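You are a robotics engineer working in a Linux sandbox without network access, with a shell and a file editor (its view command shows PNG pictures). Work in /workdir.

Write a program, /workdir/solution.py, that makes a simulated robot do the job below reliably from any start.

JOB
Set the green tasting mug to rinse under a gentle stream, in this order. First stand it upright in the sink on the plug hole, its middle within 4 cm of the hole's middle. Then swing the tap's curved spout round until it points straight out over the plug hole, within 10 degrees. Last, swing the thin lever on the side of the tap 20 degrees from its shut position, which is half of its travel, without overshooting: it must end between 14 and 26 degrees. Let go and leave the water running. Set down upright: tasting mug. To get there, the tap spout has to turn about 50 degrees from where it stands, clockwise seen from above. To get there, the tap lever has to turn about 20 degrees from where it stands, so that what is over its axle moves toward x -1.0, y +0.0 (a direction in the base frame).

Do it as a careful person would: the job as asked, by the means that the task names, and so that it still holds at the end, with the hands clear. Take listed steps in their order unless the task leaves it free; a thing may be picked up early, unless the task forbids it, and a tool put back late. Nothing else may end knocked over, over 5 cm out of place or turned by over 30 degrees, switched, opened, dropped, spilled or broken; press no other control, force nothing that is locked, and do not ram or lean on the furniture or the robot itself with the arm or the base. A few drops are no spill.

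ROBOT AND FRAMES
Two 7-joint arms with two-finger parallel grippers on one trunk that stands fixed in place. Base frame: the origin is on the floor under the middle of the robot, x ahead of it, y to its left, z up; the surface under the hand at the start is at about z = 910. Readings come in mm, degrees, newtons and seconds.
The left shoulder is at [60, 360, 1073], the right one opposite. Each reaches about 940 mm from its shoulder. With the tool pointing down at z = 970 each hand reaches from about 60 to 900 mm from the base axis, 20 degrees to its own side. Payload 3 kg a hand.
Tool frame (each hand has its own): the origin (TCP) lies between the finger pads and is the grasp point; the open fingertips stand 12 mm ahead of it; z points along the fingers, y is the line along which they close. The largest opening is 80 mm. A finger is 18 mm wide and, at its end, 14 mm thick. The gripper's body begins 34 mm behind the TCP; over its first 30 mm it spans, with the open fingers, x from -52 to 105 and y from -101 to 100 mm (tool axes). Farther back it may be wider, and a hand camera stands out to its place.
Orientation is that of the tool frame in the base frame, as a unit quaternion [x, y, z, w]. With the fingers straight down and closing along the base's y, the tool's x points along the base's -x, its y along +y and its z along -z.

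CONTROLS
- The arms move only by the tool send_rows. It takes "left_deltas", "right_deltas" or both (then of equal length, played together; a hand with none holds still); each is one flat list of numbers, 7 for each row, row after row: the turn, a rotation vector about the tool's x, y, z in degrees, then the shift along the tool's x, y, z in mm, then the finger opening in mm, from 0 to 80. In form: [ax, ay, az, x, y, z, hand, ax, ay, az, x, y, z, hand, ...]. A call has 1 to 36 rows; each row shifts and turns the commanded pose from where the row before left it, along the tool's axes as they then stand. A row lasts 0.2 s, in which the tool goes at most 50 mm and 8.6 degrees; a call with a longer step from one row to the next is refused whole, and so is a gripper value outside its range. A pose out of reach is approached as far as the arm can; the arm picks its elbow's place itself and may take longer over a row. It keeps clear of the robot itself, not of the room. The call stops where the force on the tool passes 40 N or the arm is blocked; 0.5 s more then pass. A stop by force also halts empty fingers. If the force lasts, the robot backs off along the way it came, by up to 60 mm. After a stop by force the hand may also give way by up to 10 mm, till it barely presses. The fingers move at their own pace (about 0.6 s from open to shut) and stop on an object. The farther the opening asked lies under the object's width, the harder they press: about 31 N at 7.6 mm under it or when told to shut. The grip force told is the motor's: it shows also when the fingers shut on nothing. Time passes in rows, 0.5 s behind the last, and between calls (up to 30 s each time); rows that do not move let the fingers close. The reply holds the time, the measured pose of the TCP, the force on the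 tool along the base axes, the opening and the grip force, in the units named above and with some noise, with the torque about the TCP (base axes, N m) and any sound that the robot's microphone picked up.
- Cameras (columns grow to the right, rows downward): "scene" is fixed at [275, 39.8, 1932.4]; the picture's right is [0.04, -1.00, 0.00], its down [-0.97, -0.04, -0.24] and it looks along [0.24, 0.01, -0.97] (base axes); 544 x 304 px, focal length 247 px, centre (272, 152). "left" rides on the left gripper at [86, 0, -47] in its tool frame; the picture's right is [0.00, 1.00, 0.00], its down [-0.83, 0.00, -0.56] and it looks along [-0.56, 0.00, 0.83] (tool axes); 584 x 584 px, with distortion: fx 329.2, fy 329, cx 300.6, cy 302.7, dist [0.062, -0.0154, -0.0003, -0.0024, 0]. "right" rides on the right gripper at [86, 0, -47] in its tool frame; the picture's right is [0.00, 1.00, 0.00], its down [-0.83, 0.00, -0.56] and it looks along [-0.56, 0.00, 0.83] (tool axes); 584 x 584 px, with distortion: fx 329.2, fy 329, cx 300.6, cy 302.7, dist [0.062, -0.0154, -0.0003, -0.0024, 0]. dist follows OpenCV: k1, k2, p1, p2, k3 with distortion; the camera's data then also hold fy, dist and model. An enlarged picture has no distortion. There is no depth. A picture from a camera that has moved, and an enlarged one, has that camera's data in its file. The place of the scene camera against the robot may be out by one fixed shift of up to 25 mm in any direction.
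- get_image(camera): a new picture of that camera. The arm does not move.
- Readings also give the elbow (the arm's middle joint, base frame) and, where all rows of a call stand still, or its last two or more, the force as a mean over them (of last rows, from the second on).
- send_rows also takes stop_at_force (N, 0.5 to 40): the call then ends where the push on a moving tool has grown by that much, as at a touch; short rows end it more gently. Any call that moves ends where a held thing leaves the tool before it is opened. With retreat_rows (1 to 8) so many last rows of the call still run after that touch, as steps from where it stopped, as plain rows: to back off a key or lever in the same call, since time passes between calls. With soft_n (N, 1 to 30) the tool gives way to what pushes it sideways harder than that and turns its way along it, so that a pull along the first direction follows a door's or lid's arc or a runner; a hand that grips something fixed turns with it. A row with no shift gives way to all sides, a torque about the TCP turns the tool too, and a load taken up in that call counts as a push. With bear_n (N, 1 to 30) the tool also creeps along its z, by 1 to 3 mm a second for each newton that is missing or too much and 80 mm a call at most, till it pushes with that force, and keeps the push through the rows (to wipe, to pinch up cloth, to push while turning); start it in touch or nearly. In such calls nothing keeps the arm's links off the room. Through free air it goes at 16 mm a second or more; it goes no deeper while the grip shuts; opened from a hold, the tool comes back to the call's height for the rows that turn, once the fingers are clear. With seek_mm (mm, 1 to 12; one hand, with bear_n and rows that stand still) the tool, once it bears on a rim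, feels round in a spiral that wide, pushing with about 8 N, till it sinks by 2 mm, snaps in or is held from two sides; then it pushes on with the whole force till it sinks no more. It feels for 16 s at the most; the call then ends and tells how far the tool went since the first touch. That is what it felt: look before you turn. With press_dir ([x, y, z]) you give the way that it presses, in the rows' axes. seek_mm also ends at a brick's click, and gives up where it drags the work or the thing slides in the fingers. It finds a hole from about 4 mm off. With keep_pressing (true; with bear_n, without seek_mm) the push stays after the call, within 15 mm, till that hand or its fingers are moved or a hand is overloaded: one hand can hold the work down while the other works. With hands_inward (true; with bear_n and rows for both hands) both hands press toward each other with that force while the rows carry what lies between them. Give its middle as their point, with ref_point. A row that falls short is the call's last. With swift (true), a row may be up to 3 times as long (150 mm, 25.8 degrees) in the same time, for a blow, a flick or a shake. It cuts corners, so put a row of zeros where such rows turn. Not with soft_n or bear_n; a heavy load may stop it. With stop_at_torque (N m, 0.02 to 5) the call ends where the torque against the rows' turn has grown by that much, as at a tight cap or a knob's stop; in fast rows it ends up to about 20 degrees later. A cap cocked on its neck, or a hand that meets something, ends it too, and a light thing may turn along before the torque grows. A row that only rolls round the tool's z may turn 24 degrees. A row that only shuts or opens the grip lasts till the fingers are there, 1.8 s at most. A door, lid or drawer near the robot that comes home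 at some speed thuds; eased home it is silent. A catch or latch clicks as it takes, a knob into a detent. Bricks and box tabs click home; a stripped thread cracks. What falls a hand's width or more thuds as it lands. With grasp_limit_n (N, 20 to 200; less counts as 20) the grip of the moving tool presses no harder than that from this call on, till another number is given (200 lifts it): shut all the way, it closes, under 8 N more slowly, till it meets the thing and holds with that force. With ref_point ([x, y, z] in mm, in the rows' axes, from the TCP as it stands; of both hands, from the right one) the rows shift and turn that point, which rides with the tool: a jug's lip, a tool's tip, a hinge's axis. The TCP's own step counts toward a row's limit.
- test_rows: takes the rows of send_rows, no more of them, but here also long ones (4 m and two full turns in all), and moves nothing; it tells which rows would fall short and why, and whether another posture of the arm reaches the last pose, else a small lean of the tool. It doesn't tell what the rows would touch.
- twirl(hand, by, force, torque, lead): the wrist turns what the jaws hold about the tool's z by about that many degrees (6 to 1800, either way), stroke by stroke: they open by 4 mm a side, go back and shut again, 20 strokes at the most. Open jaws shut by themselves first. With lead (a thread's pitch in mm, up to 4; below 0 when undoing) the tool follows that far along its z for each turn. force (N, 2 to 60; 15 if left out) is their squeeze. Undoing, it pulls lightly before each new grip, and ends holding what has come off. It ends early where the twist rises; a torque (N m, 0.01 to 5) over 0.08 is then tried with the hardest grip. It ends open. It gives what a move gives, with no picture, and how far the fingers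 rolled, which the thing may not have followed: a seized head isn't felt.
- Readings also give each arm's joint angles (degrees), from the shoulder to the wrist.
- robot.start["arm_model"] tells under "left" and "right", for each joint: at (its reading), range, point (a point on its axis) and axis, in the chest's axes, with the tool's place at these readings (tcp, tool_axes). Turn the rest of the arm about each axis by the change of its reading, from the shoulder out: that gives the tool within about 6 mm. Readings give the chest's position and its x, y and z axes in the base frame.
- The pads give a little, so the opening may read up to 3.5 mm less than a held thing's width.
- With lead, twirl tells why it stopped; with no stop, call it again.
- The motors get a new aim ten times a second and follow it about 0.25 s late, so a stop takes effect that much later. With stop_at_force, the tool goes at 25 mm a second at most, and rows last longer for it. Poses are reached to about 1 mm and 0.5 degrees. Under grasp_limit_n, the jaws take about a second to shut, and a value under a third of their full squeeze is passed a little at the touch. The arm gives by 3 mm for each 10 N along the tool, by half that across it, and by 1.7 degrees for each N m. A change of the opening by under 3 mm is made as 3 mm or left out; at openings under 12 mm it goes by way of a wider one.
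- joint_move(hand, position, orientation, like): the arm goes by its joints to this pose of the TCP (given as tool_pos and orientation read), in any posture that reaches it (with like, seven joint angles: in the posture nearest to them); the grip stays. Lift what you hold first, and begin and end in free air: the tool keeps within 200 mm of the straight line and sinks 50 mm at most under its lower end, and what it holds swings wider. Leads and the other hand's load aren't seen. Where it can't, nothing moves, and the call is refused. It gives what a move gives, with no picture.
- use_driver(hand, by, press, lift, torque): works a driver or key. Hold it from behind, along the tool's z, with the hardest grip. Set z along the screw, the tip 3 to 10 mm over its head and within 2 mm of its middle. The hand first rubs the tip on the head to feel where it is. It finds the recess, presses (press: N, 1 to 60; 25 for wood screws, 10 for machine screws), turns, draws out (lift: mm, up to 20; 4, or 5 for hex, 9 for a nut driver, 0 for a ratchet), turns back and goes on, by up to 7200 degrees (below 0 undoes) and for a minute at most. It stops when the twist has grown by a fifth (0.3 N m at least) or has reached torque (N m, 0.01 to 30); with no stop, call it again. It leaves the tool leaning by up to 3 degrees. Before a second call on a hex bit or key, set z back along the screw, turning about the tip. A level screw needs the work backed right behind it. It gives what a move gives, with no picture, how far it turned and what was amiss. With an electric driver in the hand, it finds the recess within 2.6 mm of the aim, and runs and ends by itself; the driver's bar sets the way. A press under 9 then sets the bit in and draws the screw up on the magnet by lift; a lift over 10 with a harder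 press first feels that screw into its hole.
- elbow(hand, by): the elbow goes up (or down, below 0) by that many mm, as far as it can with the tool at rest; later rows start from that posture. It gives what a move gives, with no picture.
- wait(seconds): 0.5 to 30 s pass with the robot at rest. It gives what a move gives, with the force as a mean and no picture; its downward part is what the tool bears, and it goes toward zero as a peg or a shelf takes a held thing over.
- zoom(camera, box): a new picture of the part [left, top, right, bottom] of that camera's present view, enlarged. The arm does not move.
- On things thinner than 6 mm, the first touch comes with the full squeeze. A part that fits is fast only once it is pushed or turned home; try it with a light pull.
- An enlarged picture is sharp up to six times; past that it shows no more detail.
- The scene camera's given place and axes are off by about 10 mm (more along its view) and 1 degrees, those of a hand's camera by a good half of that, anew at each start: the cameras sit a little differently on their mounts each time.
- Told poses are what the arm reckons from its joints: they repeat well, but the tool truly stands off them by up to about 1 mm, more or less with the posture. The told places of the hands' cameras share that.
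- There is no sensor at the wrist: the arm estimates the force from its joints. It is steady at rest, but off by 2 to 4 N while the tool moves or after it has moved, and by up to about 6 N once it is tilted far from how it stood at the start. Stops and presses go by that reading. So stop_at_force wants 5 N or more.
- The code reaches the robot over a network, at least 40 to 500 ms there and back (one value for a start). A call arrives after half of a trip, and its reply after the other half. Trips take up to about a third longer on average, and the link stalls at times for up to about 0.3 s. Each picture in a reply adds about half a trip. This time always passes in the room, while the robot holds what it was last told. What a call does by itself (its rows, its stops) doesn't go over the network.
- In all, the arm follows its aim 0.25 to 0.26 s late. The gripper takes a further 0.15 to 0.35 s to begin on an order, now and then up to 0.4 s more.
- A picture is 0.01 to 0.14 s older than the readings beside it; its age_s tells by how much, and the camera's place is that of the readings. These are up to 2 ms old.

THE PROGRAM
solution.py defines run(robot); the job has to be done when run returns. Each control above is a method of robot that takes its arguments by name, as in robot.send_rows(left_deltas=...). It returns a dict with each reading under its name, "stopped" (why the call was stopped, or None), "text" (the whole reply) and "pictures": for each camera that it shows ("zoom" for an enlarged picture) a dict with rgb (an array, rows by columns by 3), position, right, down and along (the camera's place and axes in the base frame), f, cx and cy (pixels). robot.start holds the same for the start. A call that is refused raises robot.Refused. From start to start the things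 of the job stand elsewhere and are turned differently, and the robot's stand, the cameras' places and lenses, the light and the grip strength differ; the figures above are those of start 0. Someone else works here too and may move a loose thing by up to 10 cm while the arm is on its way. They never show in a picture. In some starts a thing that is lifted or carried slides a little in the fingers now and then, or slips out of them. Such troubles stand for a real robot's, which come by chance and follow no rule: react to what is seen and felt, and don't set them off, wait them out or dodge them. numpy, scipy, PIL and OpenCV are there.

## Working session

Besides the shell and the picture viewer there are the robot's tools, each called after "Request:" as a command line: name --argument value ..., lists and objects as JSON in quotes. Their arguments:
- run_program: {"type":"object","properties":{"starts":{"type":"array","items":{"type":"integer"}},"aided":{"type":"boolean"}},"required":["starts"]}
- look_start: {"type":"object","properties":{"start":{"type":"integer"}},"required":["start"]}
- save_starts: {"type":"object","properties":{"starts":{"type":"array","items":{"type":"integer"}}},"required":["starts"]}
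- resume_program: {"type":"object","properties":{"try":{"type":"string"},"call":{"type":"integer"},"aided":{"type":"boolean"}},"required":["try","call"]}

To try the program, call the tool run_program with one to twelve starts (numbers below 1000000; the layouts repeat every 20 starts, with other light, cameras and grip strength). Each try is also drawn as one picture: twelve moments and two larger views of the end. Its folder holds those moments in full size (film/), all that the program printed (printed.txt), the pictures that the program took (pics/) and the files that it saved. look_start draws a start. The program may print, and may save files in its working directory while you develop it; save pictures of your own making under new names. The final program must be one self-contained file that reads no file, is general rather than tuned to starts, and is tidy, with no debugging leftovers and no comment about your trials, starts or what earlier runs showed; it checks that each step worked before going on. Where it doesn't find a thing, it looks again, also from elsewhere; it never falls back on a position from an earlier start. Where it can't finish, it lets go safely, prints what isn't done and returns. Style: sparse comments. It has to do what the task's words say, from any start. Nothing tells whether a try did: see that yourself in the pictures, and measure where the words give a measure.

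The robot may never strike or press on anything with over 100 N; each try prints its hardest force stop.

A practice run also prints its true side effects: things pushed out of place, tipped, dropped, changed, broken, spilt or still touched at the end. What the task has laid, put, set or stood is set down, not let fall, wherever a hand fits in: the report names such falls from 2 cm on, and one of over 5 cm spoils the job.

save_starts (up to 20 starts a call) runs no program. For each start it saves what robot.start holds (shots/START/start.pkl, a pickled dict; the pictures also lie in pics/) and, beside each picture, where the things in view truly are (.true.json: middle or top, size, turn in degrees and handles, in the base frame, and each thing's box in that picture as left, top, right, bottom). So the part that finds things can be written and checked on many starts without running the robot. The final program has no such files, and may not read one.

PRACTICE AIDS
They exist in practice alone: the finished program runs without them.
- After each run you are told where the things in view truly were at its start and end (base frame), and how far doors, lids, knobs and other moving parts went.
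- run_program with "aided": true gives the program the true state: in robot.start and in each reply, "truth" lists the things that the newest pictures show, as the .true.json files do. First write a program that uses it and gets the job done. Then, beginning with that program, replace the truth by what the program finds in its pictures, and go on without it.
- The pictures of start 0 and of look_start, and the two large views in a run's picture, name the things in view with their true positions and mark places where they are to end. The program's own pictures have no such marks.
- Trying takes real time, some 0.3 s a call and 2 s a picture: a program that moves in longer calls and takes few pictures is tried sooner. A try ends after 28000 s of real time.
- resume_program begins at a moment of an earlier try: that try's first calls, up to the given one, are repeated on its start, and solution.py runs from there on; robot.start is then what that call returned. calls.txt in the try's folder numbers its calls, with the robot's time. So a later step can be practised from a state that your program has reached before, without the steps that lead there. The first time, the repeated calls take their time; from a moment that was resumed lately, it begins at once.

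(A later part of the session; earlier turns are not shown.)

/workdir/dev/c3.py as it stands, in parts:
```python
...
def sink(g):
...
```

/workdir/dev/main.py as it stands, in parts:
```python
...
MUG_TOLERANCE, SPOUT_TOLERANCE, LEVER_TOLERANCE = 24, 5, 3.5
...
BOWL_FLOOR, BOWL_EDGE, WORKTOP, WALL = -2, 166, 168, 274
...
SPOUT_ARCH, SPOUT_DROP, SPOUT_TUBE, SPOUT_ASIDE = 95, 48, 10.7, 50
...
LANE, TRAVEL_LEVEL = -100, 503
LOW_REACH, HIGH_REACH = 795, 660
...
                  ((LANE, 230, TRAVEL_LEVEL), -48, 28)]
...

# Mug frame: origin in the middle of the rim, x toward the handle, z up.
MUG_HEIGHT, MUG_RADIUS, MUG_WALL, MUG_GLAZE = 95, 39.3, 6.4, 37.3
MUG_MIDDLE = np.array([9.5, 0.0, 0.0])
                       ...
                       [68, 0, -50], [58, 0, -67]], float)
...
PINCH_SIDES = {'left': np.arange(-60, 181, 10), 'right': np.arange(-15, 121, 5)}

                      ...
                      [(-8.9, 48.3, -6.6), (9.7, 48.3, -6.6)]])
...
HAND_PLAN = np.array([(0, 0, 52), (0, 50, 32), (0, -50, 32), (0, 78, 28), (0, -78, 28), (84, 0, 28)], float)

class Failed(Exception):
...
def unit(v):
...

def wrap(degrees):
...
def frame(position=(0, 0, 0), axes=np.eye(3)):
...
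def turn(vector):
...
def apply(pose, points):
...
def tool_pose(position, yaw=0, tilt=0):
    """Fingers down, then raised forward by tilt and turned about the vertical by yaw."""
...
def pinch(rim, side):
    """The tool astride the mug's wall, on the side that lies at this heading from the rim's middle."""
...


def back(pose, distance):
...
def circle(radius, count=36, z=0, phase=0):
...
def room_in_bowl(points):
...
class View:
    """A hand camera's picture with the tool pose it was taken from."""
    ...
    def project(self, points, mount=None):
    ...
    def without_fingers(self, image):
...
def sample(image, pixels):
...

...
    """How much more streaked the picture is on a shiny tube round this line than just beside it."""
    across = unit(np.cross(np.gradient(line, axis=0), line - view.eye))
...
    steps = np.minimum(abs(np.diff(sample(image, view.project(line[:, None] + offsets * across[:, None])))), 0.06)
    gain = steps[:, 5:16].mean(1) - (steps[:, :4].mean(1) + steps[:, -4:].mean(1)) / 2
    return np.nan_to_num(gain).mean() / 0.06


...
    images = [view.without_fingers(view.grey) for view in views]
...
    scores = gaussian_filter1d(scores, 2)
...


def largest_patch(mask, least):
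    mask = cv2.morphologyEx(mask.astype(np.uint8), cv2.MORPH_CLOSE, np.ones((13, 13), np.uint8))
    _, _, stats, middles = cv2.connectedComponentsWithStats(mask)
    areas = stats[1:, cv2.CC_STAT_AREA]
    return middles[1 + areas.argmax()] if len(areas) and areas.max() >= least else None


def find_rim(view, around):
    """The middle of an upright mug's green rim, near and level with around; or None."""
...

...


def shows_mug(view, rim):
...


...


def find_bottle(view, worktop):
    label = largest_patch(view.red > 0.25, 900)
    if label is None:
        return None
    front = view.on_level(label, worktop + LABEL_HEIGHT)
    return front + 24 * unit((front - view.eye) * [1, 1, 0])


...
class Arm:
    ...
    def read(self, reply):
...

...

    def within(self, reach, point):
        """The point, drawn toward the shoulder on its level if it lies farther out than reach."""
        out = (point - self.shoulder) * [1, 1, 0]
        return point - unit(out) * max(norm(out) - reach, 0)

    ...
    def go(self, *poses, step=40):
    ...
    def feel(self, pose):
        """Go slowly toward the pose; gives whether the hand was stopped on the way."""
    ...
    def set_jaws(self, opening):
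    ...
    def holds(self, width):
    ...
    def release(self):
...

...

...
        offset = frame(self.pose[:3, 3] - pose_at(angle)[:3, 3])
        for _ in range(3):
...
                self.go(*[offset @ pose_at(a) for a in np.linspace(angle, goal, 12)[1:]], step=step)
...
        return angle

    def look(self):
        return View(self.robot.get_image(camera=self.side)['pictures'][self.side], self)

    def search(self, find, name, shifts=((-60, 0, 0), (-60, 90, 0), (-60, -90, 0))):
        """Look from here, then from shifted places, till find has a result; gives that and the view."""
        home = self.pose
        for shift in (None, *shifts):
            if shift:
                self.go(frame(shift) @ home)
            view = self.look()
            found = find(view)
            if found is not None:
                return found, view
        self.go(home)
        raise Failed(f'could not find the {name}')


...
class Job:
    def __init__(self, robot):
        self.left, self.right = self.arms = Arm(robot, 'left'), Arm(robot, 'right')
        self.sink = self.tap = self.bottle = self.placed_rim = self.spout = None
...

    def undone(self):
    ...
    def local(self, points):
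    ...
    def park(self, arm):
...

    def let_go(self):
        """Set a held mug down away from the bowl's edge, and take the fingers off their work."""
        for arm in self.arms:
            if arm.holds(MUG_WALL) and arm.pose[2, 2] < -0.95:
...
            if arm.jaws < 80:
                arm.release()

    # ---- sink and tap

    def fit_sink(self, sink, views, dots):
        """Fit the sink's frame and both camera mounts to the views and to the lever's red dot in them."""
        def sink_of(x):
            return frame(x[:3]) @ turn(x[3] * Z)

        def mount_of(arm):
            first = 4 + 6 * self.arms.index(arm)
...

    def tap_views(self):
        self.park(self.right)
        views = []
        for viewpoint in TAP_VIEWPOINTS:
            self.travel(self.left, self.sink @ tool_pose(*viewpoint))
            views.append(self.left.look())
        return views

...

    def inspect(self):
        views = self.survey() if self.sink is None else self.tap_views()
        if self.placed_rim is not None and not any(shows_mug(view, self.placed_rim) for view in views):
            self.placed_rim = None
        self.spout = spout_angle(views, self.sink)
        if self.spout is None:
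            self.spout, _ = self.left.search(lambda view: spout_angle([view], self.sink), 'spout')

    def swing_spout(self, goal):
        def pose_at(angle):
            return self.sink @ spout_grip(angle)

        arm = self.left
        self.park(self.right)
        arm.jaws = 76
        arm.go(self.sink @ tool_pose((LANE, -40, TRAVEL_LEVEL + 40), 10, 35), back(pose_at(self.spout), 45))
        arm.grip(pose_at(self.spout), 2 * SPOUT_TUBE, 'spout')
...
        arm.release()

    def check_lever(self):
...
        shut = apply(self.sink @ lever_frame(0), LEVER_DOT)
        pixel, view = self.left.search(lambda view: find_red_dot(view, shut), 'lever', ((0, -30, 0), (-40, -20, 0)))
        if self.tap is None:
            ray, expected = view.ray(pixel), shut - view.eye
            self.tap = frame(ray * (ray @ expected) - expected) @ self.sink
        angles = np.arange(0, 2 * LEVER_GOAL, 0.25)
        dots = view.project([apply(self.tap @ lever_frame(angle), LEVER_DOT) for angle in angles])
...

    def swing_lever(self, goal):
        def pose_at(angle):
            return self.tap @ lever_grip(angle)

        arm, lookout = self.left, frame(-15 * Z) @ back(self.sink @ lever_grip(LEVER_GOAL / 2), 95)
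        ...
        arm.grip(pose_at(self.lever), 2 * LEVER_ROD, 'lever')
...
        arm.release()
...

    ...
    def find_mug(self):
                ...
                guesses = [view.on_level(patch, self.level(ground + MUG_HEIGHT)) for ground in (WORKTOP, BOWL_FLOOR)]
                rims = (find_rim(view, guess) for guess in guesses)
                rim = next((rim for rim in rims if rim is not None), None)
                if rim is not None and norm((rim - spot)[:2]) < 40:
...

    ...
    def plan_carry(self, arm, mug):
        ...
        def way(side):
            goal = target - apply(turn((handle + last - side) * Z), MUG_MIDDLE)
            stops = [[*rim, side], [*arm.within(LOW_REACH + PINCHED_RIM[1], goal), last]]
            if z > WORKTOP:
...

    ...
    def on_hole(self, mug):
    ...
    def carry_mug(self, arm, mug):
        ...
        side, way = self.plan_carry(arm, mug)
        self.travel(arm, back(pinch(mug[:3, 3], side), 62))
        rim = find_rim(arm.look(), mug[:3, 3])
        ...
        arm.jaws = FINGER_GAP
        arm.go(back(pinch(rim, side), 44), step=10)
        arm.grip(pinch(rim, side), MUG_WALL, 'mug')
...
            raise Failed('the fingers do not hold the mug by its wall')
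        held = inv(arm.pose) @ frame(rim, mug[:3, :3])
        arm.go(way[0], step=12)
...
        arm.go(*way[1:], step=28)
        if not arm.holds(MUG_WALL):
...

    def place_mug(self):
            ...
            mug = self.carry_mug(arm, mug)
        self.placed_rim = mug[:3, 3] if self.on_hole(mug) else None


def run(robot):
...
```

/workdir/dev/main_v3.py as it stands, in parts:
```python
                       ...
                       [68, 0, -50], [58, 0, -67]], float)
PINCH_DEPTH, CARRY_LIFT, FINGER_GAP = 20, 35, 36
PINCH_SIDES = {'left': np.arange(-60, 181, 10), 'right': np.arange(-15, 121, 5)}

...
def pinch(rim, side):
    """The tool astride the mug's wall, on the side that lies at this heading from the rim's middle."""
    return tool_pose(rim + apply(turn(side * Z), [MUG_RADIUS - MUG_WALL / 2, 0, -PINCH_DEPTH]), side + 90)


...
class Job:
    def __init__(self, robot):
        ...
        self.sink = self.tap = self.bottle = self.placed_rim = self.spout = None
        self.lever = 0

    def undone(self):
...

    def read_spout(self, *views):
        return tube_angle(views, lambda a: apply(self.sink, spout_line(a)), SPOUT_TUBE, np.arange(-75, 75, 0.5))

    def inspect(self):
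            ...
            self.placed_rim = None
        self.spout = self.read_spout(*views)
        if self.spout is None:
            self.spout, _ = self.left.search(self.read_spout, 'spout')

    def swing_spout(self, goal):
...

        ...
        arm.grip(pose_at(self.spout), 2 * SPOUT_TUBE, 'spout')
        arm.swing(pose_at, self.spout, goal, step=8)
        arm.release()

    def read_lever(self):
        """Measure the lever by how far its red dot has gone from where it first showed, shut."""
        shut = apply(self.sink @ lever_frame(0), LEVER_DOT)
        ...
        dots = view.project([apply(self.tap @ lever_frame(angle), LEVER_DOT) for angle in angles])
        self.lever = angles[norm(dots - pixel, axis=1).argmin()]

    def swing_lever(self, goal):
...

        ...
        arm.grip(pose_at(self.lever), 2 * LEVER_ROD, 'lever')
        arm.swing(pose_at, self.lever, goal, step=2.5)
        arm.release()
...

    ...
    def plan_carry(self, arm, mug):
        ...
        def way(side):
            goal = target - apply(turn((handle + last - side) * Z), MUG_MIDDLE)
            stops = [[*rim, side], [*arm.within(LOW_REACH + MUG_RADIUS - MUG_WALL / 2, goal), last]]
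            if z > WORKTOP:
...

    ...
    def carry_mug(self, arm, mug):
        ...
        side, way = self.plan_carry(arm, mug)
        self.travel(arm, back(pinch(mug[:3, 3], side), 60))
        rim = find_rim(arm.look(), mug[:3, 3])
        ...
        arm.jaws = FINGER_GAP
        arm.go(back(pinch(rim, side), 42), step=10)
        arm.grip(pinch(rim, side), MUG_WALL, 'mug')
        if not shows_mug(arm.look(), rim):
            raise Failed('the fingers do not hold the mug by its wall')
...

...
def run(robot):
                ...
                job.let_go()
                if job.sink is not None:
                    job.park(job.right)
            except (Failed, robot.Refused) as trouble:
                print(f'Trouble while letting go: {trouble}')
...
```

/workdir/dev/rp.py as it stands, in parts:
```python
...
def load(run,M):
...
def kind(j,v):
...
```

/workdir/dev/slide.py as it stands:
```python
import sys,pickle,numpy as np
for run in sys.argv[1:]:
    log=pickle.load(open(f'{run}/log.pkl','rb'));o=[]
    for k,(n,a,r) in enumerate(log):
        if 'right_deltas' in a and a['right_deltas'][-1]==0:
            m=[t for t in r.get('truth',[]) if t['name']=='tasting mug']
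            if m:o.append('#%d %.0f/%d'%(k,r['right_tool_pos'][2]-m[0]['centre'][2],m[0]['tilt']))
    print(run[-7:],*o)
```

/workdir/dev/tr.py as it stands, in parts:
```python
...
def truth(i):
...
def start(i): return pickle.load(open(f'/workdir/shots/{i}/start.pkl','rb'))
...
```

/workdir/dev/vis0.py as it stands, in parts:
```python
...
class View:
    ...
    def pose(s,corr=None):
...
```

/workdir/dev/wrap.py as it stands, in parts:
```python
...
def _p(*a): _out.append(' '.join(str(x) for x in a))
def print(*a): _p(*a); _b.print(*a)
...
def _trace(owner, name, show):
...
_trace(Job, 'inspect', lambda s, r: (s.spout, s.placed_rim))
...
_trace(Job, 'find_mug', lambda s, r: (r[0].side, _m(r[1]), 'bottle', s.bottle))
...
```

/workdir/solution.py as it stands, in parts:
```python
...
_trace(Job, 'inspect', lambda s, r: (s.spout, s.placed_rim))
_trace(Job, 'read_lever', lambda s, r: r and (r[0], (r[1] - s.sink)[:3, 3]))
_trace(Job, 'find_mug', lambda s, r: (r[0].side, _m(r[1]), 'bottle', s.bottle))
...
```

```bash
cd /workdir/dev && cp main.py main_v3.py && python3 - <<'EOF'
s=open('main.py').read()
def rep(a,b,n=1):
    global s
    assert s.count(a)==n,(a,s.count(a));s=s.replace(a,b)
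def between(a,b,new):
    global s
    i=s.index(a);j=s.index(b,i);s=s[:i]+new+s[j:]
between("TAP_VIEWPOINTS =","\n# Mug frame",'''TAP_VIEWPOINTS = [((-130, -110, TRAVEL_LEVEL), 10, 25), ((-130, 70, TRAVEL_LEVEL), -20, 25),
                  ((LANE, 230, TRAVEL_LEVEL), -48, 28)]
SEARCH_SPOTS = [(-220, y, TRAVEL_LEVEL) for y in (-520, 0, -300, -780, 420)]
PARKING = {'left': TAP_VIEWPOINTS[-1], 'right': (SEARCH_SPOTS[0], 0, 0)}
''')
between("def tube_score(","def largest_patch(",'''def tube_score(view, image, line):
    """How much more streaked the picture is on a shiny tube round this line than just beside it."""
    across = unit(np.cross(np.gradient(line, axis=0), line - view.eye))
    offsets = np.linspace(-2.1, 2.1, 22)[:, None] * SPOUT_TUBE
    steps = np.minimum(abs(np.diff(sample(image, view.project(line[:, None] + offsets * across[:, None])))), 0.06)
    gain = steps[:, 5:16].mean(1) - (steps[:, :4].mean(1) + steps[:, -4:].mean(1)) / 2
    return np.nan_to_num(gain).mean() / 0.06


def spout_angle(views, sink):
    """The angle at which the views show the spout best, or None."""
    images = [view.without_fingers(view.grey) for view in views]
    angles = np.arange(-75, 75, 0.5)
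    scores = [np.mean([tube_score(view, image, apply(sink, line)) for view, image in zip(views, images)])
              for line in map(spout_line, angles)]
    scores = gaussian_filter1d(scores, 2)
    return angles[scores.argmax()] if scores.max() > 0.2 else None


''')
between("def shows_mug(","def find_bottle(",'''def green_wall(view, rim, depths):
    """For each depth under this rim, whether the picture is green on the near side of a mug."""
    ring = circle(MUG_GLAZE, 72)
    near = rim + ring[unit(ring[:, :2]) @ unit((view.eye - rim)[:2]) > 0.8]
    return np.mean(sample(view.green, view.project(near - depths[:, None, None] * Z)) > 0.08, 1) > 0.6


def shows_mug(view, rim):
    return green_wall(view, rim, np.arange(15, 80, 5)).mean() > 0.6


def rim_sag(view, rim):
    depths = np.arange(-8, 45)
    return depths[green_wall(view, rim, depths).argmax()]


''')
between("    def swing(self, pose_at","    def look(self):",'''    def swing(self, pose_at, goal, step):
        """Carry the gripped part round its axle, making up for what the arm gives; gives the angle reached."""
        def felt_angle():
            return min(np.arange(-75, 75, 0.25), key=lambda angle: self.off_centre(pose_at(angle)))

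        angle = felt_angle()
        offset = frame(self.pose[:3, 3] - pose_at(angle)[:3, 3])
        for _ in range(3):
            if abs(angle - goal) > 2.5:
                self.go(*[offset @ pose_at(a) for a in np.linspace(angle, goal, 12)[1:]], step=step)
                angle = felt_angle()
        return angle

''')
rep('''    def within(self, reach, point):''','''    def off_centre(self, pose):
        """How far the pose lies from midway between the pads; a slide along them hardly counts."""
        return norm((inv(self.pose) @ pose)[:3, 3] * [0.1, 1, 0.1])

    def within(self, reach, point):''')
between("    def let_go(self):","    # ---- sink and tap",'''    def let_go(self):
        """Set a held mug down away from the bowl's edge, and take the fingers off their work."""
        for arm in self.arms:
            if arm.holds(MUG_WALL) and arm.pose[2, 2] < -0.95:
                rim = self.local(apply(arm.pose, PINCHED_RIM))
                if room_in_bowl(rim) > -MUG_RADIUS and rim[2] > WORKTOP:
                    arm.feel(frame(self.sink[:3, :2] @ (np.clip(rim[:2], -50, 0) - rim[:2])) @ arm.pose)
                arm.feel(frame((BOWL_FLOOR + MUG_HEIGHT - 15 - rim[2]) * Z) @ arm.pose)
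            if arm.jaws < 80:
                arm.release()

''')
rep('''PINCH_DEPTH, CARRY_LIFT, FINGER_GAP = 20, 35, 36
''','''CARRY_LIFT, FINGER_GAP, REGRIPS = 35, 36, 2
''')
rep('''HAND_PLAN = np.array''','''PINCHED_RIM = np.array([0, MUG_RADIUS - MUG_WALL / 2, -22])
HAND_PLAN = np.array''')
rep('''    return tool_pose(rim + apply(turn(side * Z), [MUG_RADIUS - MUG_WALL / 2, 0, -PINCH_DEPTH]), side + 90)''','''    return tool_pose(rim, side + 90) @ frame(-PINCHED_RIM)''')
rep("LOW_REACH + MUG_RADIUS - MUG_WALL / 2","LOW_REACH + PINCHED_RIM[1]")
rep('''    def tap_views(self):
        views = []
''','''    def tap_views(self):
        self.park(self.right)
        views = []
''')
between("    def read_spout(self","    def inspect(self)","")
rep("self.read_spout(*views)","spout_angle(views, self.sink)")
rep("self.left.search(self.read_spout, 'spout')","self.left.search(lambda view: spout_angle([view], self.sink), 'spout')")
rep("arm.swing(pose_at, self.spout, goal, step=8)","arm.swing(pose_at, goal, step=8)")
rep("arm.swing(pose_at, self.lever, goal, step=2.5)","self.lever = arm.swing(pose_at, goal, step=2.5)")
rep('''        """Measure the lever by how far its red dot has gone from where it first showed, shut."""''','''        """Place the tap by the shut lever's red dot; later the dot serves as a rough check of the felt angle."""''')
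rep('''        self.lever = angles[norm(dots - pixel, axis=1).argmin()]
''','''        seen = angles[norm(dots - pixel, axis=1).argmin()]
        if abs(seen - self.lever) > 7:
            self.lever = seen
''')
s=s.replace("read_lever","check_lever")
rep("self.lever = 0\n","self.lever, self.regrips = 0, 0\n")
rep("back(pinch(mug[:3, 3], side), 60)","back(pinch(mug[:3, 3], side), 62)")
rep("back(pinch(rim, side), 42)","back(pinch(rim, side), 44)")
between("        if not shows_mug(arm.look(), rim):","        arm.go(*way[1:], step=28)",'''        standing = arm.look()
        if not shows_mug(standing, rim):
            raise Failed('the fingers do not hold the mug by its wall')
        held = inv(arm.pose) @ frame(rim, mug[:3, :3])
        arm.go(way[0], step=12)
        slide = rim_sag(arm.look(), (arm.pose @ held)[:3, 3]) - rim_sag(standing, rim)
        if not arm.holds(MUG_WALL) or (slide > 10 and self.regrips < REGRIPS):
            self.regrips += 1
            raise Failed('the mug has slid in the fingers')
''')
rep('''        self.placed_rim = mug[:3, 3] if self.on_hole(mug) else None
        self.park(self.right)
''','''        self.placed_rim = mug[:3, 3] if self.on_hole(mug) else None
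''')
rep('''                if job.sink is not None:
                    job.park(job.right)
''','')
open('main.py','w').write(s)
w=open('wrap.py').read()
w=w.replace("_trace(Job, 'read_lever', lambda s, r: r and (r[0], (r[1] - s.sink)[:3, 3]))","_trace(Job, 'check_lever', lambda s, r: s.lever)\n_sag = rim_sag\ndef rim_sag(*a):\n    r = _sag(*a); _p('> sag', r); return r")
open('wrap.py','w').write(w)
EOF
sed -i 's/read_lever/check_lever/; s/,.stops.,t.count(.stopped.)/,"sag",*re.findall(r"sag (\\S+)",t)/' ana.py
cat > t8.py <<'EOF'
from main import *
import main,main_v3,sys,re
from rp import *
for run in sys.argv[1:]:
    j,log,V=load(run.split('/')[-1],main_v3);o=[]
    for k,v in V.items():
        t=v.truth.get('tasting mug')
        if not t: continue
        rim=(frame(t['centre'])@turn(t['yaw']*Z)@frame([-19,0,47.5]))[:3,3]
        if v.opening<10:o+=['held',round(green_wall(v,rim,np.arange(15,80,5)).mean(),1),rim_sag(v,rim),rim_sag(v,rim+10*Z),'|']
        elif kind(j,v) in 'AB' and rim[2]<900:o+=[kind(j,v)+'%.1f'%green_wall(v,rim,np.arange(15,80,5)).mean()+'+-'[find_rim(v,rim) is None]]
    print(run[-7:],*o)
EOF
python3 t8.py ../runs/005_* ../runs/006_*
```

```text
_start1 held 1.0 -1 9 | A1.0+ B1.0- A1.0+ B1.0+ A1.0- B1.0-
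start17 held 1.0 -1 9 | A1.0+ B1.0- A1.0+ B1.0- A1.0- B1.0-
start19 held 1.0 -1 9 | A1.0+ B1.0- A1.0- B1.0- A1.0+ B1.0- A1.0- B1.0-
_start2 held 1.0 -1 9 | A1.0+ B1.0+ A1.0+ B1.0+ A1.0- B1.0- A1.0- B0.9-
start10 held 1.0 -2 8 | A1.0+ B1.0- A1.0+ B1.0+ A1.0+ B1.0-
start11 held 1.0 -1 9 | A1.0+ B1.0+ A1.0+ B1.0+ A1.0- B1.0-
start12 held 1.0 -1 9 | A1.0+ B1.0+ A1.0+ B1.0+ A1.0- B1.0-
start13 held 1.0 0 10 | A1.0- B1.0- A1.0- B1.0- A1.0- B0.7- A1.0- B1.0-
start14 held 1.0 -2 8 | A1.0+ B1.0- A1.0+ B1.0- A1.0- B1.0- A1.0- B1.0-
_start3 held 1.0 -1 9 | A1.0+ B1.0- A1.0+ B1.0- A1.0- B1.0-
_start4 held 1.0 -2 8 | A1.0+ B1.0- A1.0+ B1.0+ A1.0- B1.0- A1.0- B1.0-
_start5 held 1.0 -1 9 | A1.0+ B1.0+ A1.0+ B1.0+ A1.0- B1.0-
_start6 held 1.0 0 10 | A1.0- B1.0- A1.0- B1.0- A1.0- B1.0- A1.0- B1.0-
_start7 held 1.0 -1 9 | A1.0+ B1.0+ A1.0+ B1.0- A1.0- B1.0-
_start8 held 1.0 -1 9 | A1.0+ B1.0+ A1.0+ B1.0- A1.0- B0.8-
_start9 held 1.0 -1 9 | A1.0+ B1.0- A1.0+ B1.0- A1.0+ B1.0-
```

```bash
cd /workdir/dev && python3 - <<'EOF'
import glob,json
for f in sorted(glob.glob('../runs/003_start0/pics/*.json'))[3:9]: print(f[-16:],json.load(open(f)))
s=open('main.py').read()
def rep(a,b,n=1):
    global s
    assert s.count(a)==n,(a,s.count(a));s=s.replace(a,b)
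rep('''    def search(self, find''','''    def zoom(self, view, pixel):
        half = np.array(view.grey.shape[::-1]) // 4
        middle = np.clip(pixel, half, 3 * half)
        box = [int(edge) for edge in (*(middle - half), *(middle + half))]
        return View(self.robot.zoom(camera=self.side, box=box)['pictures']['zoom'], self)

    def search(self, find''')
rep('''                rims = (find_rim(view, guess) for guess in guesses)
''','''                view = arm.zoom(view, patch)
                rims = (find_rim(view, guess) for guess in guesses)
''')
open('main.py','w').write(s)
EOF
cat > inject.py <<'EOF'

# ---- development: faults of my own, to try the recovery paths
def _inject(robot):
    global MUG_TOLERANCE
    mode = min(_MODES, key=lambda m: norm(np.subtract(robot.start['left_tool_pos'], m[0])))[1]
    print('inject', mode); n = dict(find=0, plan=0, go=0, ins=0)
    find, plan, go, ins = Job.find_mug, Job.plan_carry, Arm.go, Job.inspect
    def f(self):
        arm, mug = find(self); n['find'] += 1
        return arm, (frame(mode[1]) @ mug if mode[0] == 'moved' and n['find'] == 1 else mug)
    def p(self, arm, mug):
        side, way = plan(self, arm, mug); n['plan'] += 1
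        if mode[0] in ('off', 'late') and n['plan'] == 1:
            way[-6:] = [frame(np.multiply(mode[1], k / 5)) @ w for k, w in enumerate(way[-6:])]
        return side, way
    def g(self, *poses, step=40):
        if step == 28 and not n['go'] and mode[0] in ('drop', 'halt'):
            n['go'] = 1; go(self, *poses[:mode[1]], step=step)
            if mode[0] == 'drop': self.set_jaws(14); self.set_jaws(0)
            raise Failed('injected')
        return go(self, *poses, step=step)
    def i(self):
        global MUG_TOLERANCE
        ins(self)
        if mode[0] == 'late' and self.lever > 10 and not n['ins']:
            n['ins'] = 1; MUG_TOLERANCE = 24; self.placed_rim = None
    if mode[0] == 'late': MUG_TOLERANCE = 200
    Job.find_mug, Job.plan_carry, Arm.go, Job.inspect = f, p, g, i
_run2 = run
def run(robot):
    _inject(robot); _run2(robot)
EOF
cat > mk.py <<'EOF'
import sys
from tr import start
s=open('/workdir/dev/main.py').read()+open('/workdir/dev/wrap.py').read()
if len(sys.argv)>1: s+=open('/workdir/dev/inject.py').read()+'_MODES = %r\n'%[(start(k%20)['left_tool_pos'],v) for k,v in eval(sys.argv[1]).items()]
open('/workdir/solution.py','w').write(s);compile(s,'s','exec')
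EOF
python3 mk.py "{15:('moved',(50,-40,0)),16:('off',(-50,-110,0)),18:('late',(30,60,0)),0:('drop',11),13:('halt',9),6:('drop',3)}"
```

```text
cs/002_left.json {'position': [425.3, 250.4, 1274.0], 'right': [-0.0053, 1.0, 0.0007], 'down': [0.6538, 0.003, 0.7567], 'along': [0.7567, 0.0045, -0.6538], 'f': 329.2, 'cx': 300.6, 'cy': 302.7, 'fy': 329.0, 'dist': [0.062, -0.0154, -0.0003, -0.0024, 0], 'model': 'radial', 'age_s': 0.023}
cs/004_left.json {'position': [425.1, 249.9, 1180.8], 'right': [0.0017, 1.0, -0.0009], 'down': [0.2709, 0.0005, 0.9626], 'along': [0.9626, -0.0019, -0.2709], 'f': 329.2, 'cx': 300.6, 'cy': 302.7, 'fy': 329.0, 'dist': [0.062, -0.0154, -0.0003, -0.0024, 0], 'model': 'radial', 'age_s': 0.047}
cs/005_zoom.json {'position': [425.2, 250.0, 1180.9], 'right': [0.0018, 1.0, -0.0008], 'down': [0.2714, 0.0003, 0.9624], 'along': [0.9624, -0.0019, -0.2714], 'f': 1381.9, 'cx': 464.2, 'cy': 498.6, 'age_s': 0.031}
cs/008_left.json {'position': [534.7, 497.2, 1173.7], 'right': [0.7085, 0.7057, 0.0012], 'down': [0.1317, -0.1338, 0.9822], 'along': [0.6933, -0.6957, -0.1878], 'f': 329.2, 'cx': 300.6, 'cy': 302.7, 'fy': 329.0, 'dist': [0.062, -0.0154, -0.0003, -0.0024, 0], 'model': 'radial', 'age_s': 0.035}
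cs/010_left.json {'position': [566.8, 269.9, 1053.1], 'right': [-0.0053, 1.0, -0.002], 'down': [0.1916, 0.0029, 0.9814], 'along': [0.9814, 0.0048, -0.1917], 'f': 329.2, 'cx': 300.6, 'cy': 302.7, 'fy': 329.0, 'dist': [0.062, -0.0154, -0.0003, -0.0024, 0], 'model': 'radial', 'age_s': 0.035}
cs/011_zoom.json {'position': [566.7, 270.4, 1053.0], 'right': [-0.0048, 1.0, -0.0027], 'down': [0.1919, 0.0035, 0.9814], 'along': [0.9814, 0.0042, -0.1919], 'f': 745.8, 'cx': 499.0, 'cy': 300.0, 'age_s': 0.029}
```

Request:
run_program --starts '[15,16,18,0,13,6]' --aided true

```text
start 15: the program ran to its end; ended at 154 s after 81 calls; force stops 0; side effects: none; picture: runs/007_start15/film.png
truly, at the start (base frame, mm): tasting mug middle [359.0, -93.0, 957.0], turned 168.0 degrees; sink bowl inside top [543.0, 250.0, 740.0], turned -90.0 degrees; tap spout middle [728.0, 190.0, 1182.0], turned to 50.0 degrees (shut 0.0, open 60.0); tap lever middle [778.0, 190.0, 982.0], turned to -0.0 degrees (shut 0.0, open 40.0); spray bottle trigger middle [649.0, -133.0, 1135.0], turned to -0.0 degrees (shut 0.0, open 20.0); spray bottle middle [649.0, -169.0, 1045.0], turned -90.0 degrees
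truly, at the end (base frame, mm): tasting mug middle [564.0, 251.0, 787.0], turned 175.0 degrees; sink bowl inside top [543.0, 250.0, 740.0], turned -90.0 degrees; tap spout middle [700.0, 250.0, 1182.0], turned to 0.2 degrees (shut 0.0, open 60.0); tap lever middle [772.0, 190.0, 981.0], turned to 19.1 degrees (shut 0.0, open 40.0); spray bottle trigger middle [649.0, -133.0, 1135.0], turned to -0.0 degrees (shut 0.0, open 20.0); dish cloth middle [370.0, -412.0, 911.0], its own corners [[250.0, -297.0, 911.0], [253.0, -524.0, 912.0], [482.0, -522.0, 911.0], [480.0, -295.0, 911.0]], 100% lying open; spray bottle middle [649.0, -169.0, 1045.0], turned -90.0 degrees; plug middle [772.0, 440.0, 926.0], turned -90.0 degrees
truly, parts that move: tap spout turns from 0 (shut) to 60 (open) degrees: 50 at the start, 0.2 to 50 on the way, 0.2 at the end; tap lever turns from 0 (shut) to 40 (open) degrees: -0 at the start, -0 to 19.1 on the way, 19.1 at the end; spray bottle trigger turns from 0 (shut) to 20 (open) degrees: -0 at the start, -0 to -0 on the way, -0 at the end
inject ('moved', (50, -40, 0))
Trouble: the mug is no longer where it was seen
Done: the mug stands on the plug hole under the running tap.

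start 16: the program ran to its end; ended at 179 s after 93 calls; force stops 0; side effects: none; picture: runs/007_start16/film.png
truly, at the start (base frame, mm): tasting mug middle [574.0, -132.0, 957.0], turned 44.0 degrees; sink bowl inside top [543.0, 200.0, 740.0], turned -90.0 degrees; tap spout middle [728.0, 140.0, 1182.0], turned to 50.0 degrees (shut 0.0, open 60.0); tap lever middle [778.0, 140.0, 982.0], turned to -0.0 degrees (shut 0.0, open 40.0); spray bottle trigger middle [738.0, -262.0, 1135.0], turned to -0.0 degrees (shut 0.0, open 20.0)
truly, at the end (base frame, mm): tasting mug middle [574.0, 210.0, 787.0], turned 85.0 degrees; sink bowl inside top [543.0, 200.0, 740.0], turned -90.0 degrees; tap spout middle [700.0, 200.0, 1182.0], turned to -0.1 degrees (shut 0.0, open 60.0); tap lever middle [772.0, 140.0, 981.0], turned to 19.5 degrees (shut 0.0, open 40.0); dish cloth middle [370.0, -462.0, 911.0], its own corners [[250.0, -347.0, 911.0], [253.0, -574.0, 912.0], [482.0, -572.0, 911.0], [480.0, -345.0, 911.0]], 100% lying open; spray bottle trigger middle [738.0, -262.0, 1135.0], turned to -0.0 degrees (shut 0.0, open 20.0); plug middle [772.0, 390.0, 926.0], turned -90.0 degrees
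truly, parts that move: tap spout turns from 0 (shut) to 60 (open) degrees: 50 at the start, -0.1 to 50 on the way, -0.1 at the end; tap lever turns from 0 (shut) to 40 (open) degrees: -0 at the start, -0 to 19.5 on the way, 19.5 at the end; spray bottle trigger turns from 0 (shut) to 20 (open) degrees: -0 at the start, -0 to -0 on the way, -0 at the end
inject ('off', (-50, -110, 0))
Done: the mug stands on the plug hole under the running tap.

start 18: the program ran to its end; ended at 433 s after 219 calls; force stops 0; side effects: none; picture: runs/007_start18/film.png
truly, at the start (base frame, mm): tasting mug middle [400.0, -223.0, 957.0], turned -20.0 degrees; sink bowl inside top [543.0, 250.0, 740.0], turned -90.0 degrees; tap spout middle [728.0, 191.0, 1182.0], turned to 50.0 degrees (shut 0.0, open 60.0); tap lever middle [778.0, 191.0, 982.0], turned to -0.0 degrees (shut 0.0, open 40.0); spray bottle trigger middle [705.0, -133.0, 1135.0], turned to -0.0 degrees (shut 0.0, open 20.0); spray bottle middle [705.0, -169.0, 1045.0], turned -90.0 degrees
truly, at the end (base frame, mm): tasting mug middle [581.0, 252.0, 787.0], turned 1.0 degrees; sink bowl inside top [543.0, 250.0, 740.0], turned -90.0 degrees; tap spout middle [700.0, 250.0, 1182.0], turned to -0.1 degrees (shut 0.0, open 60.0); tap lever middle [771.0, 191.0, 981.0], turned to 19.6 degrees (shut 0.0, open 40.0); dish cloth middle [370.0, -412.0, 911.0], its own corners [[250.0, -297.0, 911.0], [253.0, -524.0, 912.0], [483.0, -522.0, 911.0], [480.0, -295.0, 911.0]], 100% lying open; spray bottle trigger middle [705.0, -133.0, 1135.0], turned to -0.0 degrees (shut 0.0, open 20.0); spray bottle middle [705.0, -169.0, 1045.0], turned -90.0 degrees; plug middle [772.0, 440.0, 926.0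], turned -90.0 degrees
truly, parts that move: tap spout turns from 0 (shut) to 60 (open) degrees: 50 at the start, -0.1 to 50 on the way, -0.1 at the end; tap lever turns from 0 (shut) to 40 (open) degrees: -0 at the start, -0 to 19.9 on the way, 19.6 at the end; spray bottle trigger turns from 0 (shut) to 20 (open) degrees: -0 at the start, -0 to -0 on the way, -0 at the end
inject ('late', (30, 60, 0))
Trouble: the mug did not meet the bottom of the sink
Done: the mug stands on the plug hole under the running tap.

start 0: the program ran to its end; ended at 900 s after 681 calls; force stops 0; side effects: mug tipped; mug was dropped, not set down; tasting mug was let fall 21 cm into its place; picture: runs/007_start0/film.png
truly, at the start (base frame, mm): tasting mug middle [362.0, -91.0, 957.0], turned -19.0 degrees; sink bowl inside top [593.0, 250.0, 740.0], turned -90.0 degrees; tap spout middle [778.0, 191.0, 1182.0], turned to 50.0 degrees (shut 0.0, open 60.0); tap lever middle [828.0, 191.0, 982.0], turned to -0.0 degrees (shut 0.0, open 40.0); spray bottle trigger middle [788.0, -101.0, 1135.0], turned to -0.0 degrees (shut 0.0, open 20.0)
truly, at the end (base frame, mm): tasting mug middle [527.0, 88.0, 771.0], turned -49.0 degrees; sink bowl inside top [593.0, 250.0, 740.0], turned -90.0 degrees; tap spout middle [778.0, 191.0, 1182.0], turned to 50.0 degrees (shut 0.0, open 60.0); tap lever middle [828.0, 191.0, 982.0], turned to -0.0 degrees (shut 0.0, open 40.0); teaspoon middle [428.0, 750.0, 917.0], turned 170.0 degrees; steel tea infuser middle [568.0, 650.0, 928.0], turned 90.0 degrees; dish cloth middle [420.0, -412.0, 911.0], its own corners [[300.0, -297.0, 911.0], [303.0, -524.0, 912.0], [533.0, -522.0, 911.0], [530.0, -295.0,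 911.0]], 100% lying open; teapot lid middle [728.0, 807.0, 1039.0], turned -90.0 degrees; spray bottle trigger middle [788.0, -101.0, 1135.0], turned to -0.0 degrees (shut 0.0, open 20.0)
truly, parts that move: tap spout turns from 0 (shut) to 60 (open) degrees: 50 at the start, 50 to 50 on the way, 50 at the end; tap lever turns from 0 (shut) to 40 (open) degrees: -0 at the start, -0 to -0 on the way, -0 at the end; spray bottle trigger turns from 0 (shut) to 20 (open) degrees: -0 at the start, -0 to -0 on the way, -0 at the end
inject ('drop', 11)
Trouble: injected
Trouble: could not find the mug standing upright
Trouble: could not find the mug standing upright
Trouble: could not find the mug standing upright
Trouble: could not find the mug standing upright
Trouble: could not find the mug standing upright
Trouble: could not find the mug standing upright
Trouble: could not find the mug standing upright
Trouble: could not find the mug standing upright
Trouble: could not find the mug standing upright
Trouble: could not find the mug standing upright
Trouble: could not find the mug standing upright
Trouble: could not find the mug standing upright
Trouble: could not find the mug standing upright
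Not done: stand the mug on the plug hole; swing the spout over the plug hole; open the lever half way

start 13: the program ran to its end; ended at 209 s after 102 calls; force stops 0; side effects: none; picture: runs/007_start13/film.png
truly, at the start (base frame, mm): tasting mug middle [594.0, -229.0, 957.0], turned 84.0 degrees; sink bowl inside top [593.0, 250.0, 740.0], turned -90.0 degrees; tap spout middle [778.0, 190.0, 1182.0], turned to 50.0 degrees (shut 0.0, open 60.0); tap lever middle [828.0, 190.0, 982.0], turned to -0.0 degrees (shut 0.0, open 40.0); spray bottle trigger middle [823.0, -133.0, 1135.0], turned to -0.0 degrees (shut 0.0, open 20.0)
truly, at the end (base frame, mm): tasting mug middle [618.0, 257.0, 787.0], turned 112.0 degrees; sink bowl inside top [593.0, 250.0, 740.0], turned -90.0 degrees; tap spout middle [750.0, 250.0, 1182.0], turned to -0.3 degrees (shut 0.0, open 60.0); tap lever middle [822.0, 190.0, 981.0], turned to 19.3 degrees (shut 0.0, open 40.0); steel tea infuser middle [568.0, 650.0, 928.0], turned 90.0 degrees; dish cloth middle [420.0, -412.0, 911.0], its own corners [[300.0, -297.0, 911.0], [303.0, -524.0, 912.0], [532.0, -522.0, 911.0], [530.0, -295.0, 911.0]], 100% lying open; teapot lid middle [728.0, 806.0, 1039.0], turned -90.0 degrees; teaspoon middle [428.0, 750.0, 917.0], turned 170.0 degrees; plug middle [822.0, 440.0, 926.0], turned -90.0 degrees
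truly, parts that move: tap spout turns from 0 (shut) to 60 (open) degrees: 50 at the start, -0.3 to 50 on the way, -0.3 at the end; tap lever turns from 0 (shut) to 40 (open) degrees: -0 at the start, -0 to 19.3 on the way, 19.3 at the end; spray bottle trigger turns from 0 (shut) to 20 (open) degrees: -0 at the start, -0 to -0 on the way, -0 at the end
inject ('halt', 9)
Trouble: injected
Done: the mug stands on the plug hole under the running tap.

start 6: the program ran to its end; ended at 179 s after 93 calls; force stops 0; side effects: none; picture: runs/007_start6/film.png
truly, at the start (base frame, mm): tasting mug middle [528.0, -323.0, 957.0], turned 144.0 degrees; sink bowl inside top [593.0, 150.0, 740.0], turned -90.0 degrees; tap spout middle [778.0, 90.0, 1182.0], turned to 50.0 degrees (shut 0.0, open 60.0); tap lever middle [828.0, 90.0, 982.0], turned to -0.0 degrees (shut 0.0, open 40.0); spray bottle trigger middle [837.0, -233.0, 1135.0], turned to -0.0 degrees (shut 0.0, open 20.0)
truly, at the end (base frame, mm): tasting mug middle [613.0, 152.0, 787.0], turned 170.0 degrees; sink bowl inside top [593.0, 150.0, 740.0], turned -90.0 degrees; tap spout middle [750.0, 150.0, 1182.0], turned to -0.1 degrees (shut 0.0, open 60.0); tap lever middle [822.0, 90.0, 981.0], turned to 19.3 degrees (shut 0.0, open 40.0); dish cloth middle [420.0, -512.0, 911.0], its own corners [[300.0, -397.0, 911.0], [303.0, -624.0, 912.0], [532.0, -622.0, 911.0], [530.0, -395.0, 911.0]], 100% lying open; plug middle [822.0, 340.0, 926.0], turned -90.0 degrees
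truly, parts that move: tap spout turns from 0 (shut) to 60 (open) degrees: 50 at the start, -0.1 to 50 on the way, -0.1 at the end; tap lever turns from 0 (shut) to 40 (open) degrees: -0 at the start, -0 to 19.3 on the way, 19.3 at the end; spray bottle trigger turns from 0 (shut) to 20 (open) degrees: -0 at the start, -0 to -0 on the way, -0 at the end
inject ('drop', 3)
Trouble: injected
Done: the mug stands on the plug hole under the running tap.
```

```bash
cd /workdir/dev && python3 ana.py ../runs/007_start{15,16,18,13,6} | cut -c1-330; python3 slide.py ../runs/007_*; grep -B9 -A4 'did not meet' ../runs/007_start18/trace.txt | cut -c1-150; grep -A8 'Trouble: inj' ../runs/007_start13/trace.txt | cut -c1-140;  grep -B3 'Trouble: inj' ../runs/007_start6/trace.txt | cut -c1-200
```

```text
007_start15 spout 49.5 49.5 49.5 0.5 0.5 lever 0 18.75 plan (221, 85) (225, 85) sag -2 -2 | ltap=23#56 ltop=44#70 lwall=36#68 lwet=41#72 down [-1, -1]
      ; [359.0, -93.0, 957.0], 168.0, 0 ; [358.0, -93.0, 958.0], 169.0, 1 ; [357.0, -94.0, 990.0], 170.0, 2 ; [564.0, 251.0, 787.0], 175.0, 0
007_start16 spout 49.5 49.5 49.5 0.5 0.5 lever 0 18.75 plan (203, 78) (148, 33) sag -2 -2 -1 -1 | ltap=24#65 ltop=33#49 lwall=35#80 lwet=42#84 rtop=-0#26 down [21, 20, 0, 0]
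      ; [574.0, -132.0, 957.0], 44.0, 0 ; [573.0, -132.0, 958.0], 45.0, 1 ; [572.0, -132.0, 989.0], 46.0, 2 ; [525.0, 95.0, 787.0], 68.0, 0 ; [525.0, 96.0, 788.0], 70.0, 1 ; [523.0, 97.0, 820.0], 70.0, 2 ; [574.0, 210.0, 787.0], 85.0, 0
007_start18 spout 49.5 50.0 50.0 0.5 0.5 0.5 49.5 49.5 0.5 0.5 lever 0 18.75 18.75 0.25 0.25 18.5 plan (204, 72) (174, 65) sag -2 -2 -1 0 | ltap=23#65 ltop=44#83 lwall=34#81 lwet=40#210 rtop=36#25 down [0, -1]
      ; [400.0, -223.0, 957.0], -20.0, 0 ; [400.0, -222.0, 958.0], -19.0, 0 ; [398.0, -223.0, 990.0], -18.0, 2 ; [605.0, 302.0, 787.0], 7.0, 0 ; [605.0, 302.0, 788.0], 7.0, 0 ; [602.0, 304.0, 820.0], 7.0, 2 ; [581.0, 252.0, 787.0], 1.0, 0
007_start13 spout 49.5 49.5 49.5 0.0 0.0 lever 0 18.75 plan (192, 84) (161, 35) sag -1 -1 -2 -2 | ltap=25#74 ltop=34#58 lwall=36#89 lwet=40#93 rtop=41#31 down [26, 26, 0, 0]
      ; [594.0, -229.0, 957.0], 84.0, 0 ; [592.0, -227.0, 958.0], 87.0, 1 ; [590.0, -230.0, 989.0], 87.0, 2 ; [577.0, 201.0, 787.0], 102.0, 0 ; [576.0, 202.0, 788.0], 105.0, 1 ; [573.0, 201.0, 821.0], 104.0, 2 ; [618.0, 257.0, 787.0], 112.0, 0
007_start6 spout 50.0 49.5 50.0 0.0 0.0 lever 0 18.75 plan (198, 88) (203, 88) sag -2 -2 -3 -3 | ltap=23#65 ltop=44#83 lwall=35#81 lwet=41#82 down [-1, -1]
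      ; [528.0, -323.0, 957.0], 144.0, 0 ; [528.0, -322.0, 958.0], 146.0, 0 ; [525.0, -323.0, 990.0], 146.0, 2 ; [497.0, -329.0, 957.0], 149.0, 0 ; [496.0, -329.0, 958.0], 150.0, 1 ; [494.0, -329.0, 990.0], 150.0, 2 ; [613.0, 152.0, 787.0], 170.0, 0
_start0 #21 26/1 #23 27/2 #25 27/1 #27 247/89
start13 #23 26/1 #25 28/2 #27 53/11 #28 52/11 #29 52/11 #30 53/11 #31 52/10 #32 51/10
start15 #34 25/1 #36 26/2 #38 26/1 #39 25/1 #40 26/1
start16 #20 26/1 #22 28/2 #24 28/2 #25 29/3 #26 28/2
start18 #20 25/0 #22 27/2 #24 26/2 #25 26/1 #26 25/0
_start6 #20 25/0 #22 27/2 #24 26/1 #26 60/0 #46 25/1 #48 26/2 #50 25/2 #51 26/1 #52 25/1
   #19 r 16 31.4 [349.3, -230.8, 982.6] F [0.3, -0.6, 1.3] op 35.8 0.1 [7, -37, 20, 166, 15, 51, 79]  
   #20 r 3 33.4 [349.0, -230.6, 982.9] F [0.8, -1.5, 3.0] op 5.0 29.3 [7, -37, 20, 166, 15, 50, 79]  
   #21 pic right [('g mug', ([400.0, -222.0, 958.0], -19.0, 0)), ('spout', 50.0), ('lever', -0.0)]
   #22 r 8 36.2 [348.2, -231.1, 1016.7] F [1.3, -0.3, -5.4] op 5.0 28.8 [6, -41, 18, 163, 14, 58, 78]  
   #23 pic right [('g mug', ([398.0, -223.0, 990.0], -18.0, 2)), ('spout', 50.0), ('lever', -0.0)]
> sag -2
> sag -2
   #24 r 29 42.9 [562.3, 270.4, 859.2] F [1.0, -0.1, -3.8] op 5.0 28.8 [45, 78, 24, 26, -24, 79, 96]  
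   #25 r 21 45.6 [562.7, 271.3, 846.4] F [-0.1, 0.4, -3.2] op 5.0 28.7 [48, 76, 13, 28, -13, 76, 94]  
Trouble: the mug did not meet the bottom of the sink
   #26 r 18 48.8 [563.3, 272.5, 813.1] F [-1.6, -1.9, 2.6] op 5.0 29.4 [51, 80, 3, 27, -3, 73, 92]  
   #27 r 3 52.1 [563.2, 271.6, 813.1] F [0.8, 0.4, 0.5] op 35.0 0.0 [51, 80, 3, 26, -3, 73, 92]  
   #28 r 9 54.7 [562.1, 270.2, 855.0] F [0.5, 0.3, 0.1] op 35.0 0.1 [51, 71, 2, 37, -2, 72, 92]  
   #29 r 8 57.1 [562.0, 270.1, 900.0] F [1.4, 2.0, -0.3] op 80.0 0.0 [51, 67, 2, 37, -2, 76, 92]  
Trouble: injected
   #28 r 36 47.9 [529.2, 127.3, 1018.5] F [2.5, -1.8, -3.8] op 5.2 35.6 [36, 26, 12, 92, -6, 64, 106]  
   #29 r 17 52.0 [543.2, 179.3, 1018.4] F [1.5, -0.1, -3.3] op 5.2 35.3 [39, 35, 12, 76, -7, 70, 108]  
   #30 r 36 59.8 [543.1, 179.0, 883.9] F [2.9, 1.0, -3.3] op 5.2 35.4 [40, 44, 10, 82, -8, 55, 109]  
   #31 r 25 63.1 [543.2, 178.7, 840.9] F [2.8, -0.8, -3.4] op 5.1 34.9 [41, 48, 10, 82, -9, 51, 110] stopped in row 13 (right hand): the for
   #32 r 16 64.6 [543.7, 179.1, 840.4] F [2.2, -0.8, -2.6] op 5.1 34.9 [41, 48, 10, 82, -9, 51, 109] stopped in row 4 (right hand): the forc
   #33 r 3 66.3 [543.7, 179.1, 840.4] F [2.7, -1.0, 0.0] op 35.1 0.1 [41, 48, 10, 82, -9, 51, 109]  
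   #34 r 9 68.7 [543.7, 179.0, 884.9] F [3.3, -1.4, -0.1] op 35.1 0.1 [40, 43, 10, 83, -8, 55, 109]  
   #35 r 8 70.9 [543.8, 179.1, 930.3] F [2.0, 1.1, -0.4] op 79.5 0.1 [40, 40, 10, 82, -7, 59, 109]  
   #24 r 6 35.5 [496.0, -343.7, 1017.5] F [0.5, -0.3, -3.9] op 6.0 24.9 [0, -15, 3, 144, 1, 51, 73]  
   #25 r 3 37.1 [496.0, -343.7, 1017.5] F [0.1, -0.1, -0.5] op 13.9 0.1 [0, -15, 3, 144, 1, 51, 73]  
   #26 r 3 38.7 [496.0, -343.7, 1017.5] F [0.3, -0.2, -0.4] op 0.0 19.4 [0, -15, 3, 144, 1, 51, 73]  
Trouble: injected
```

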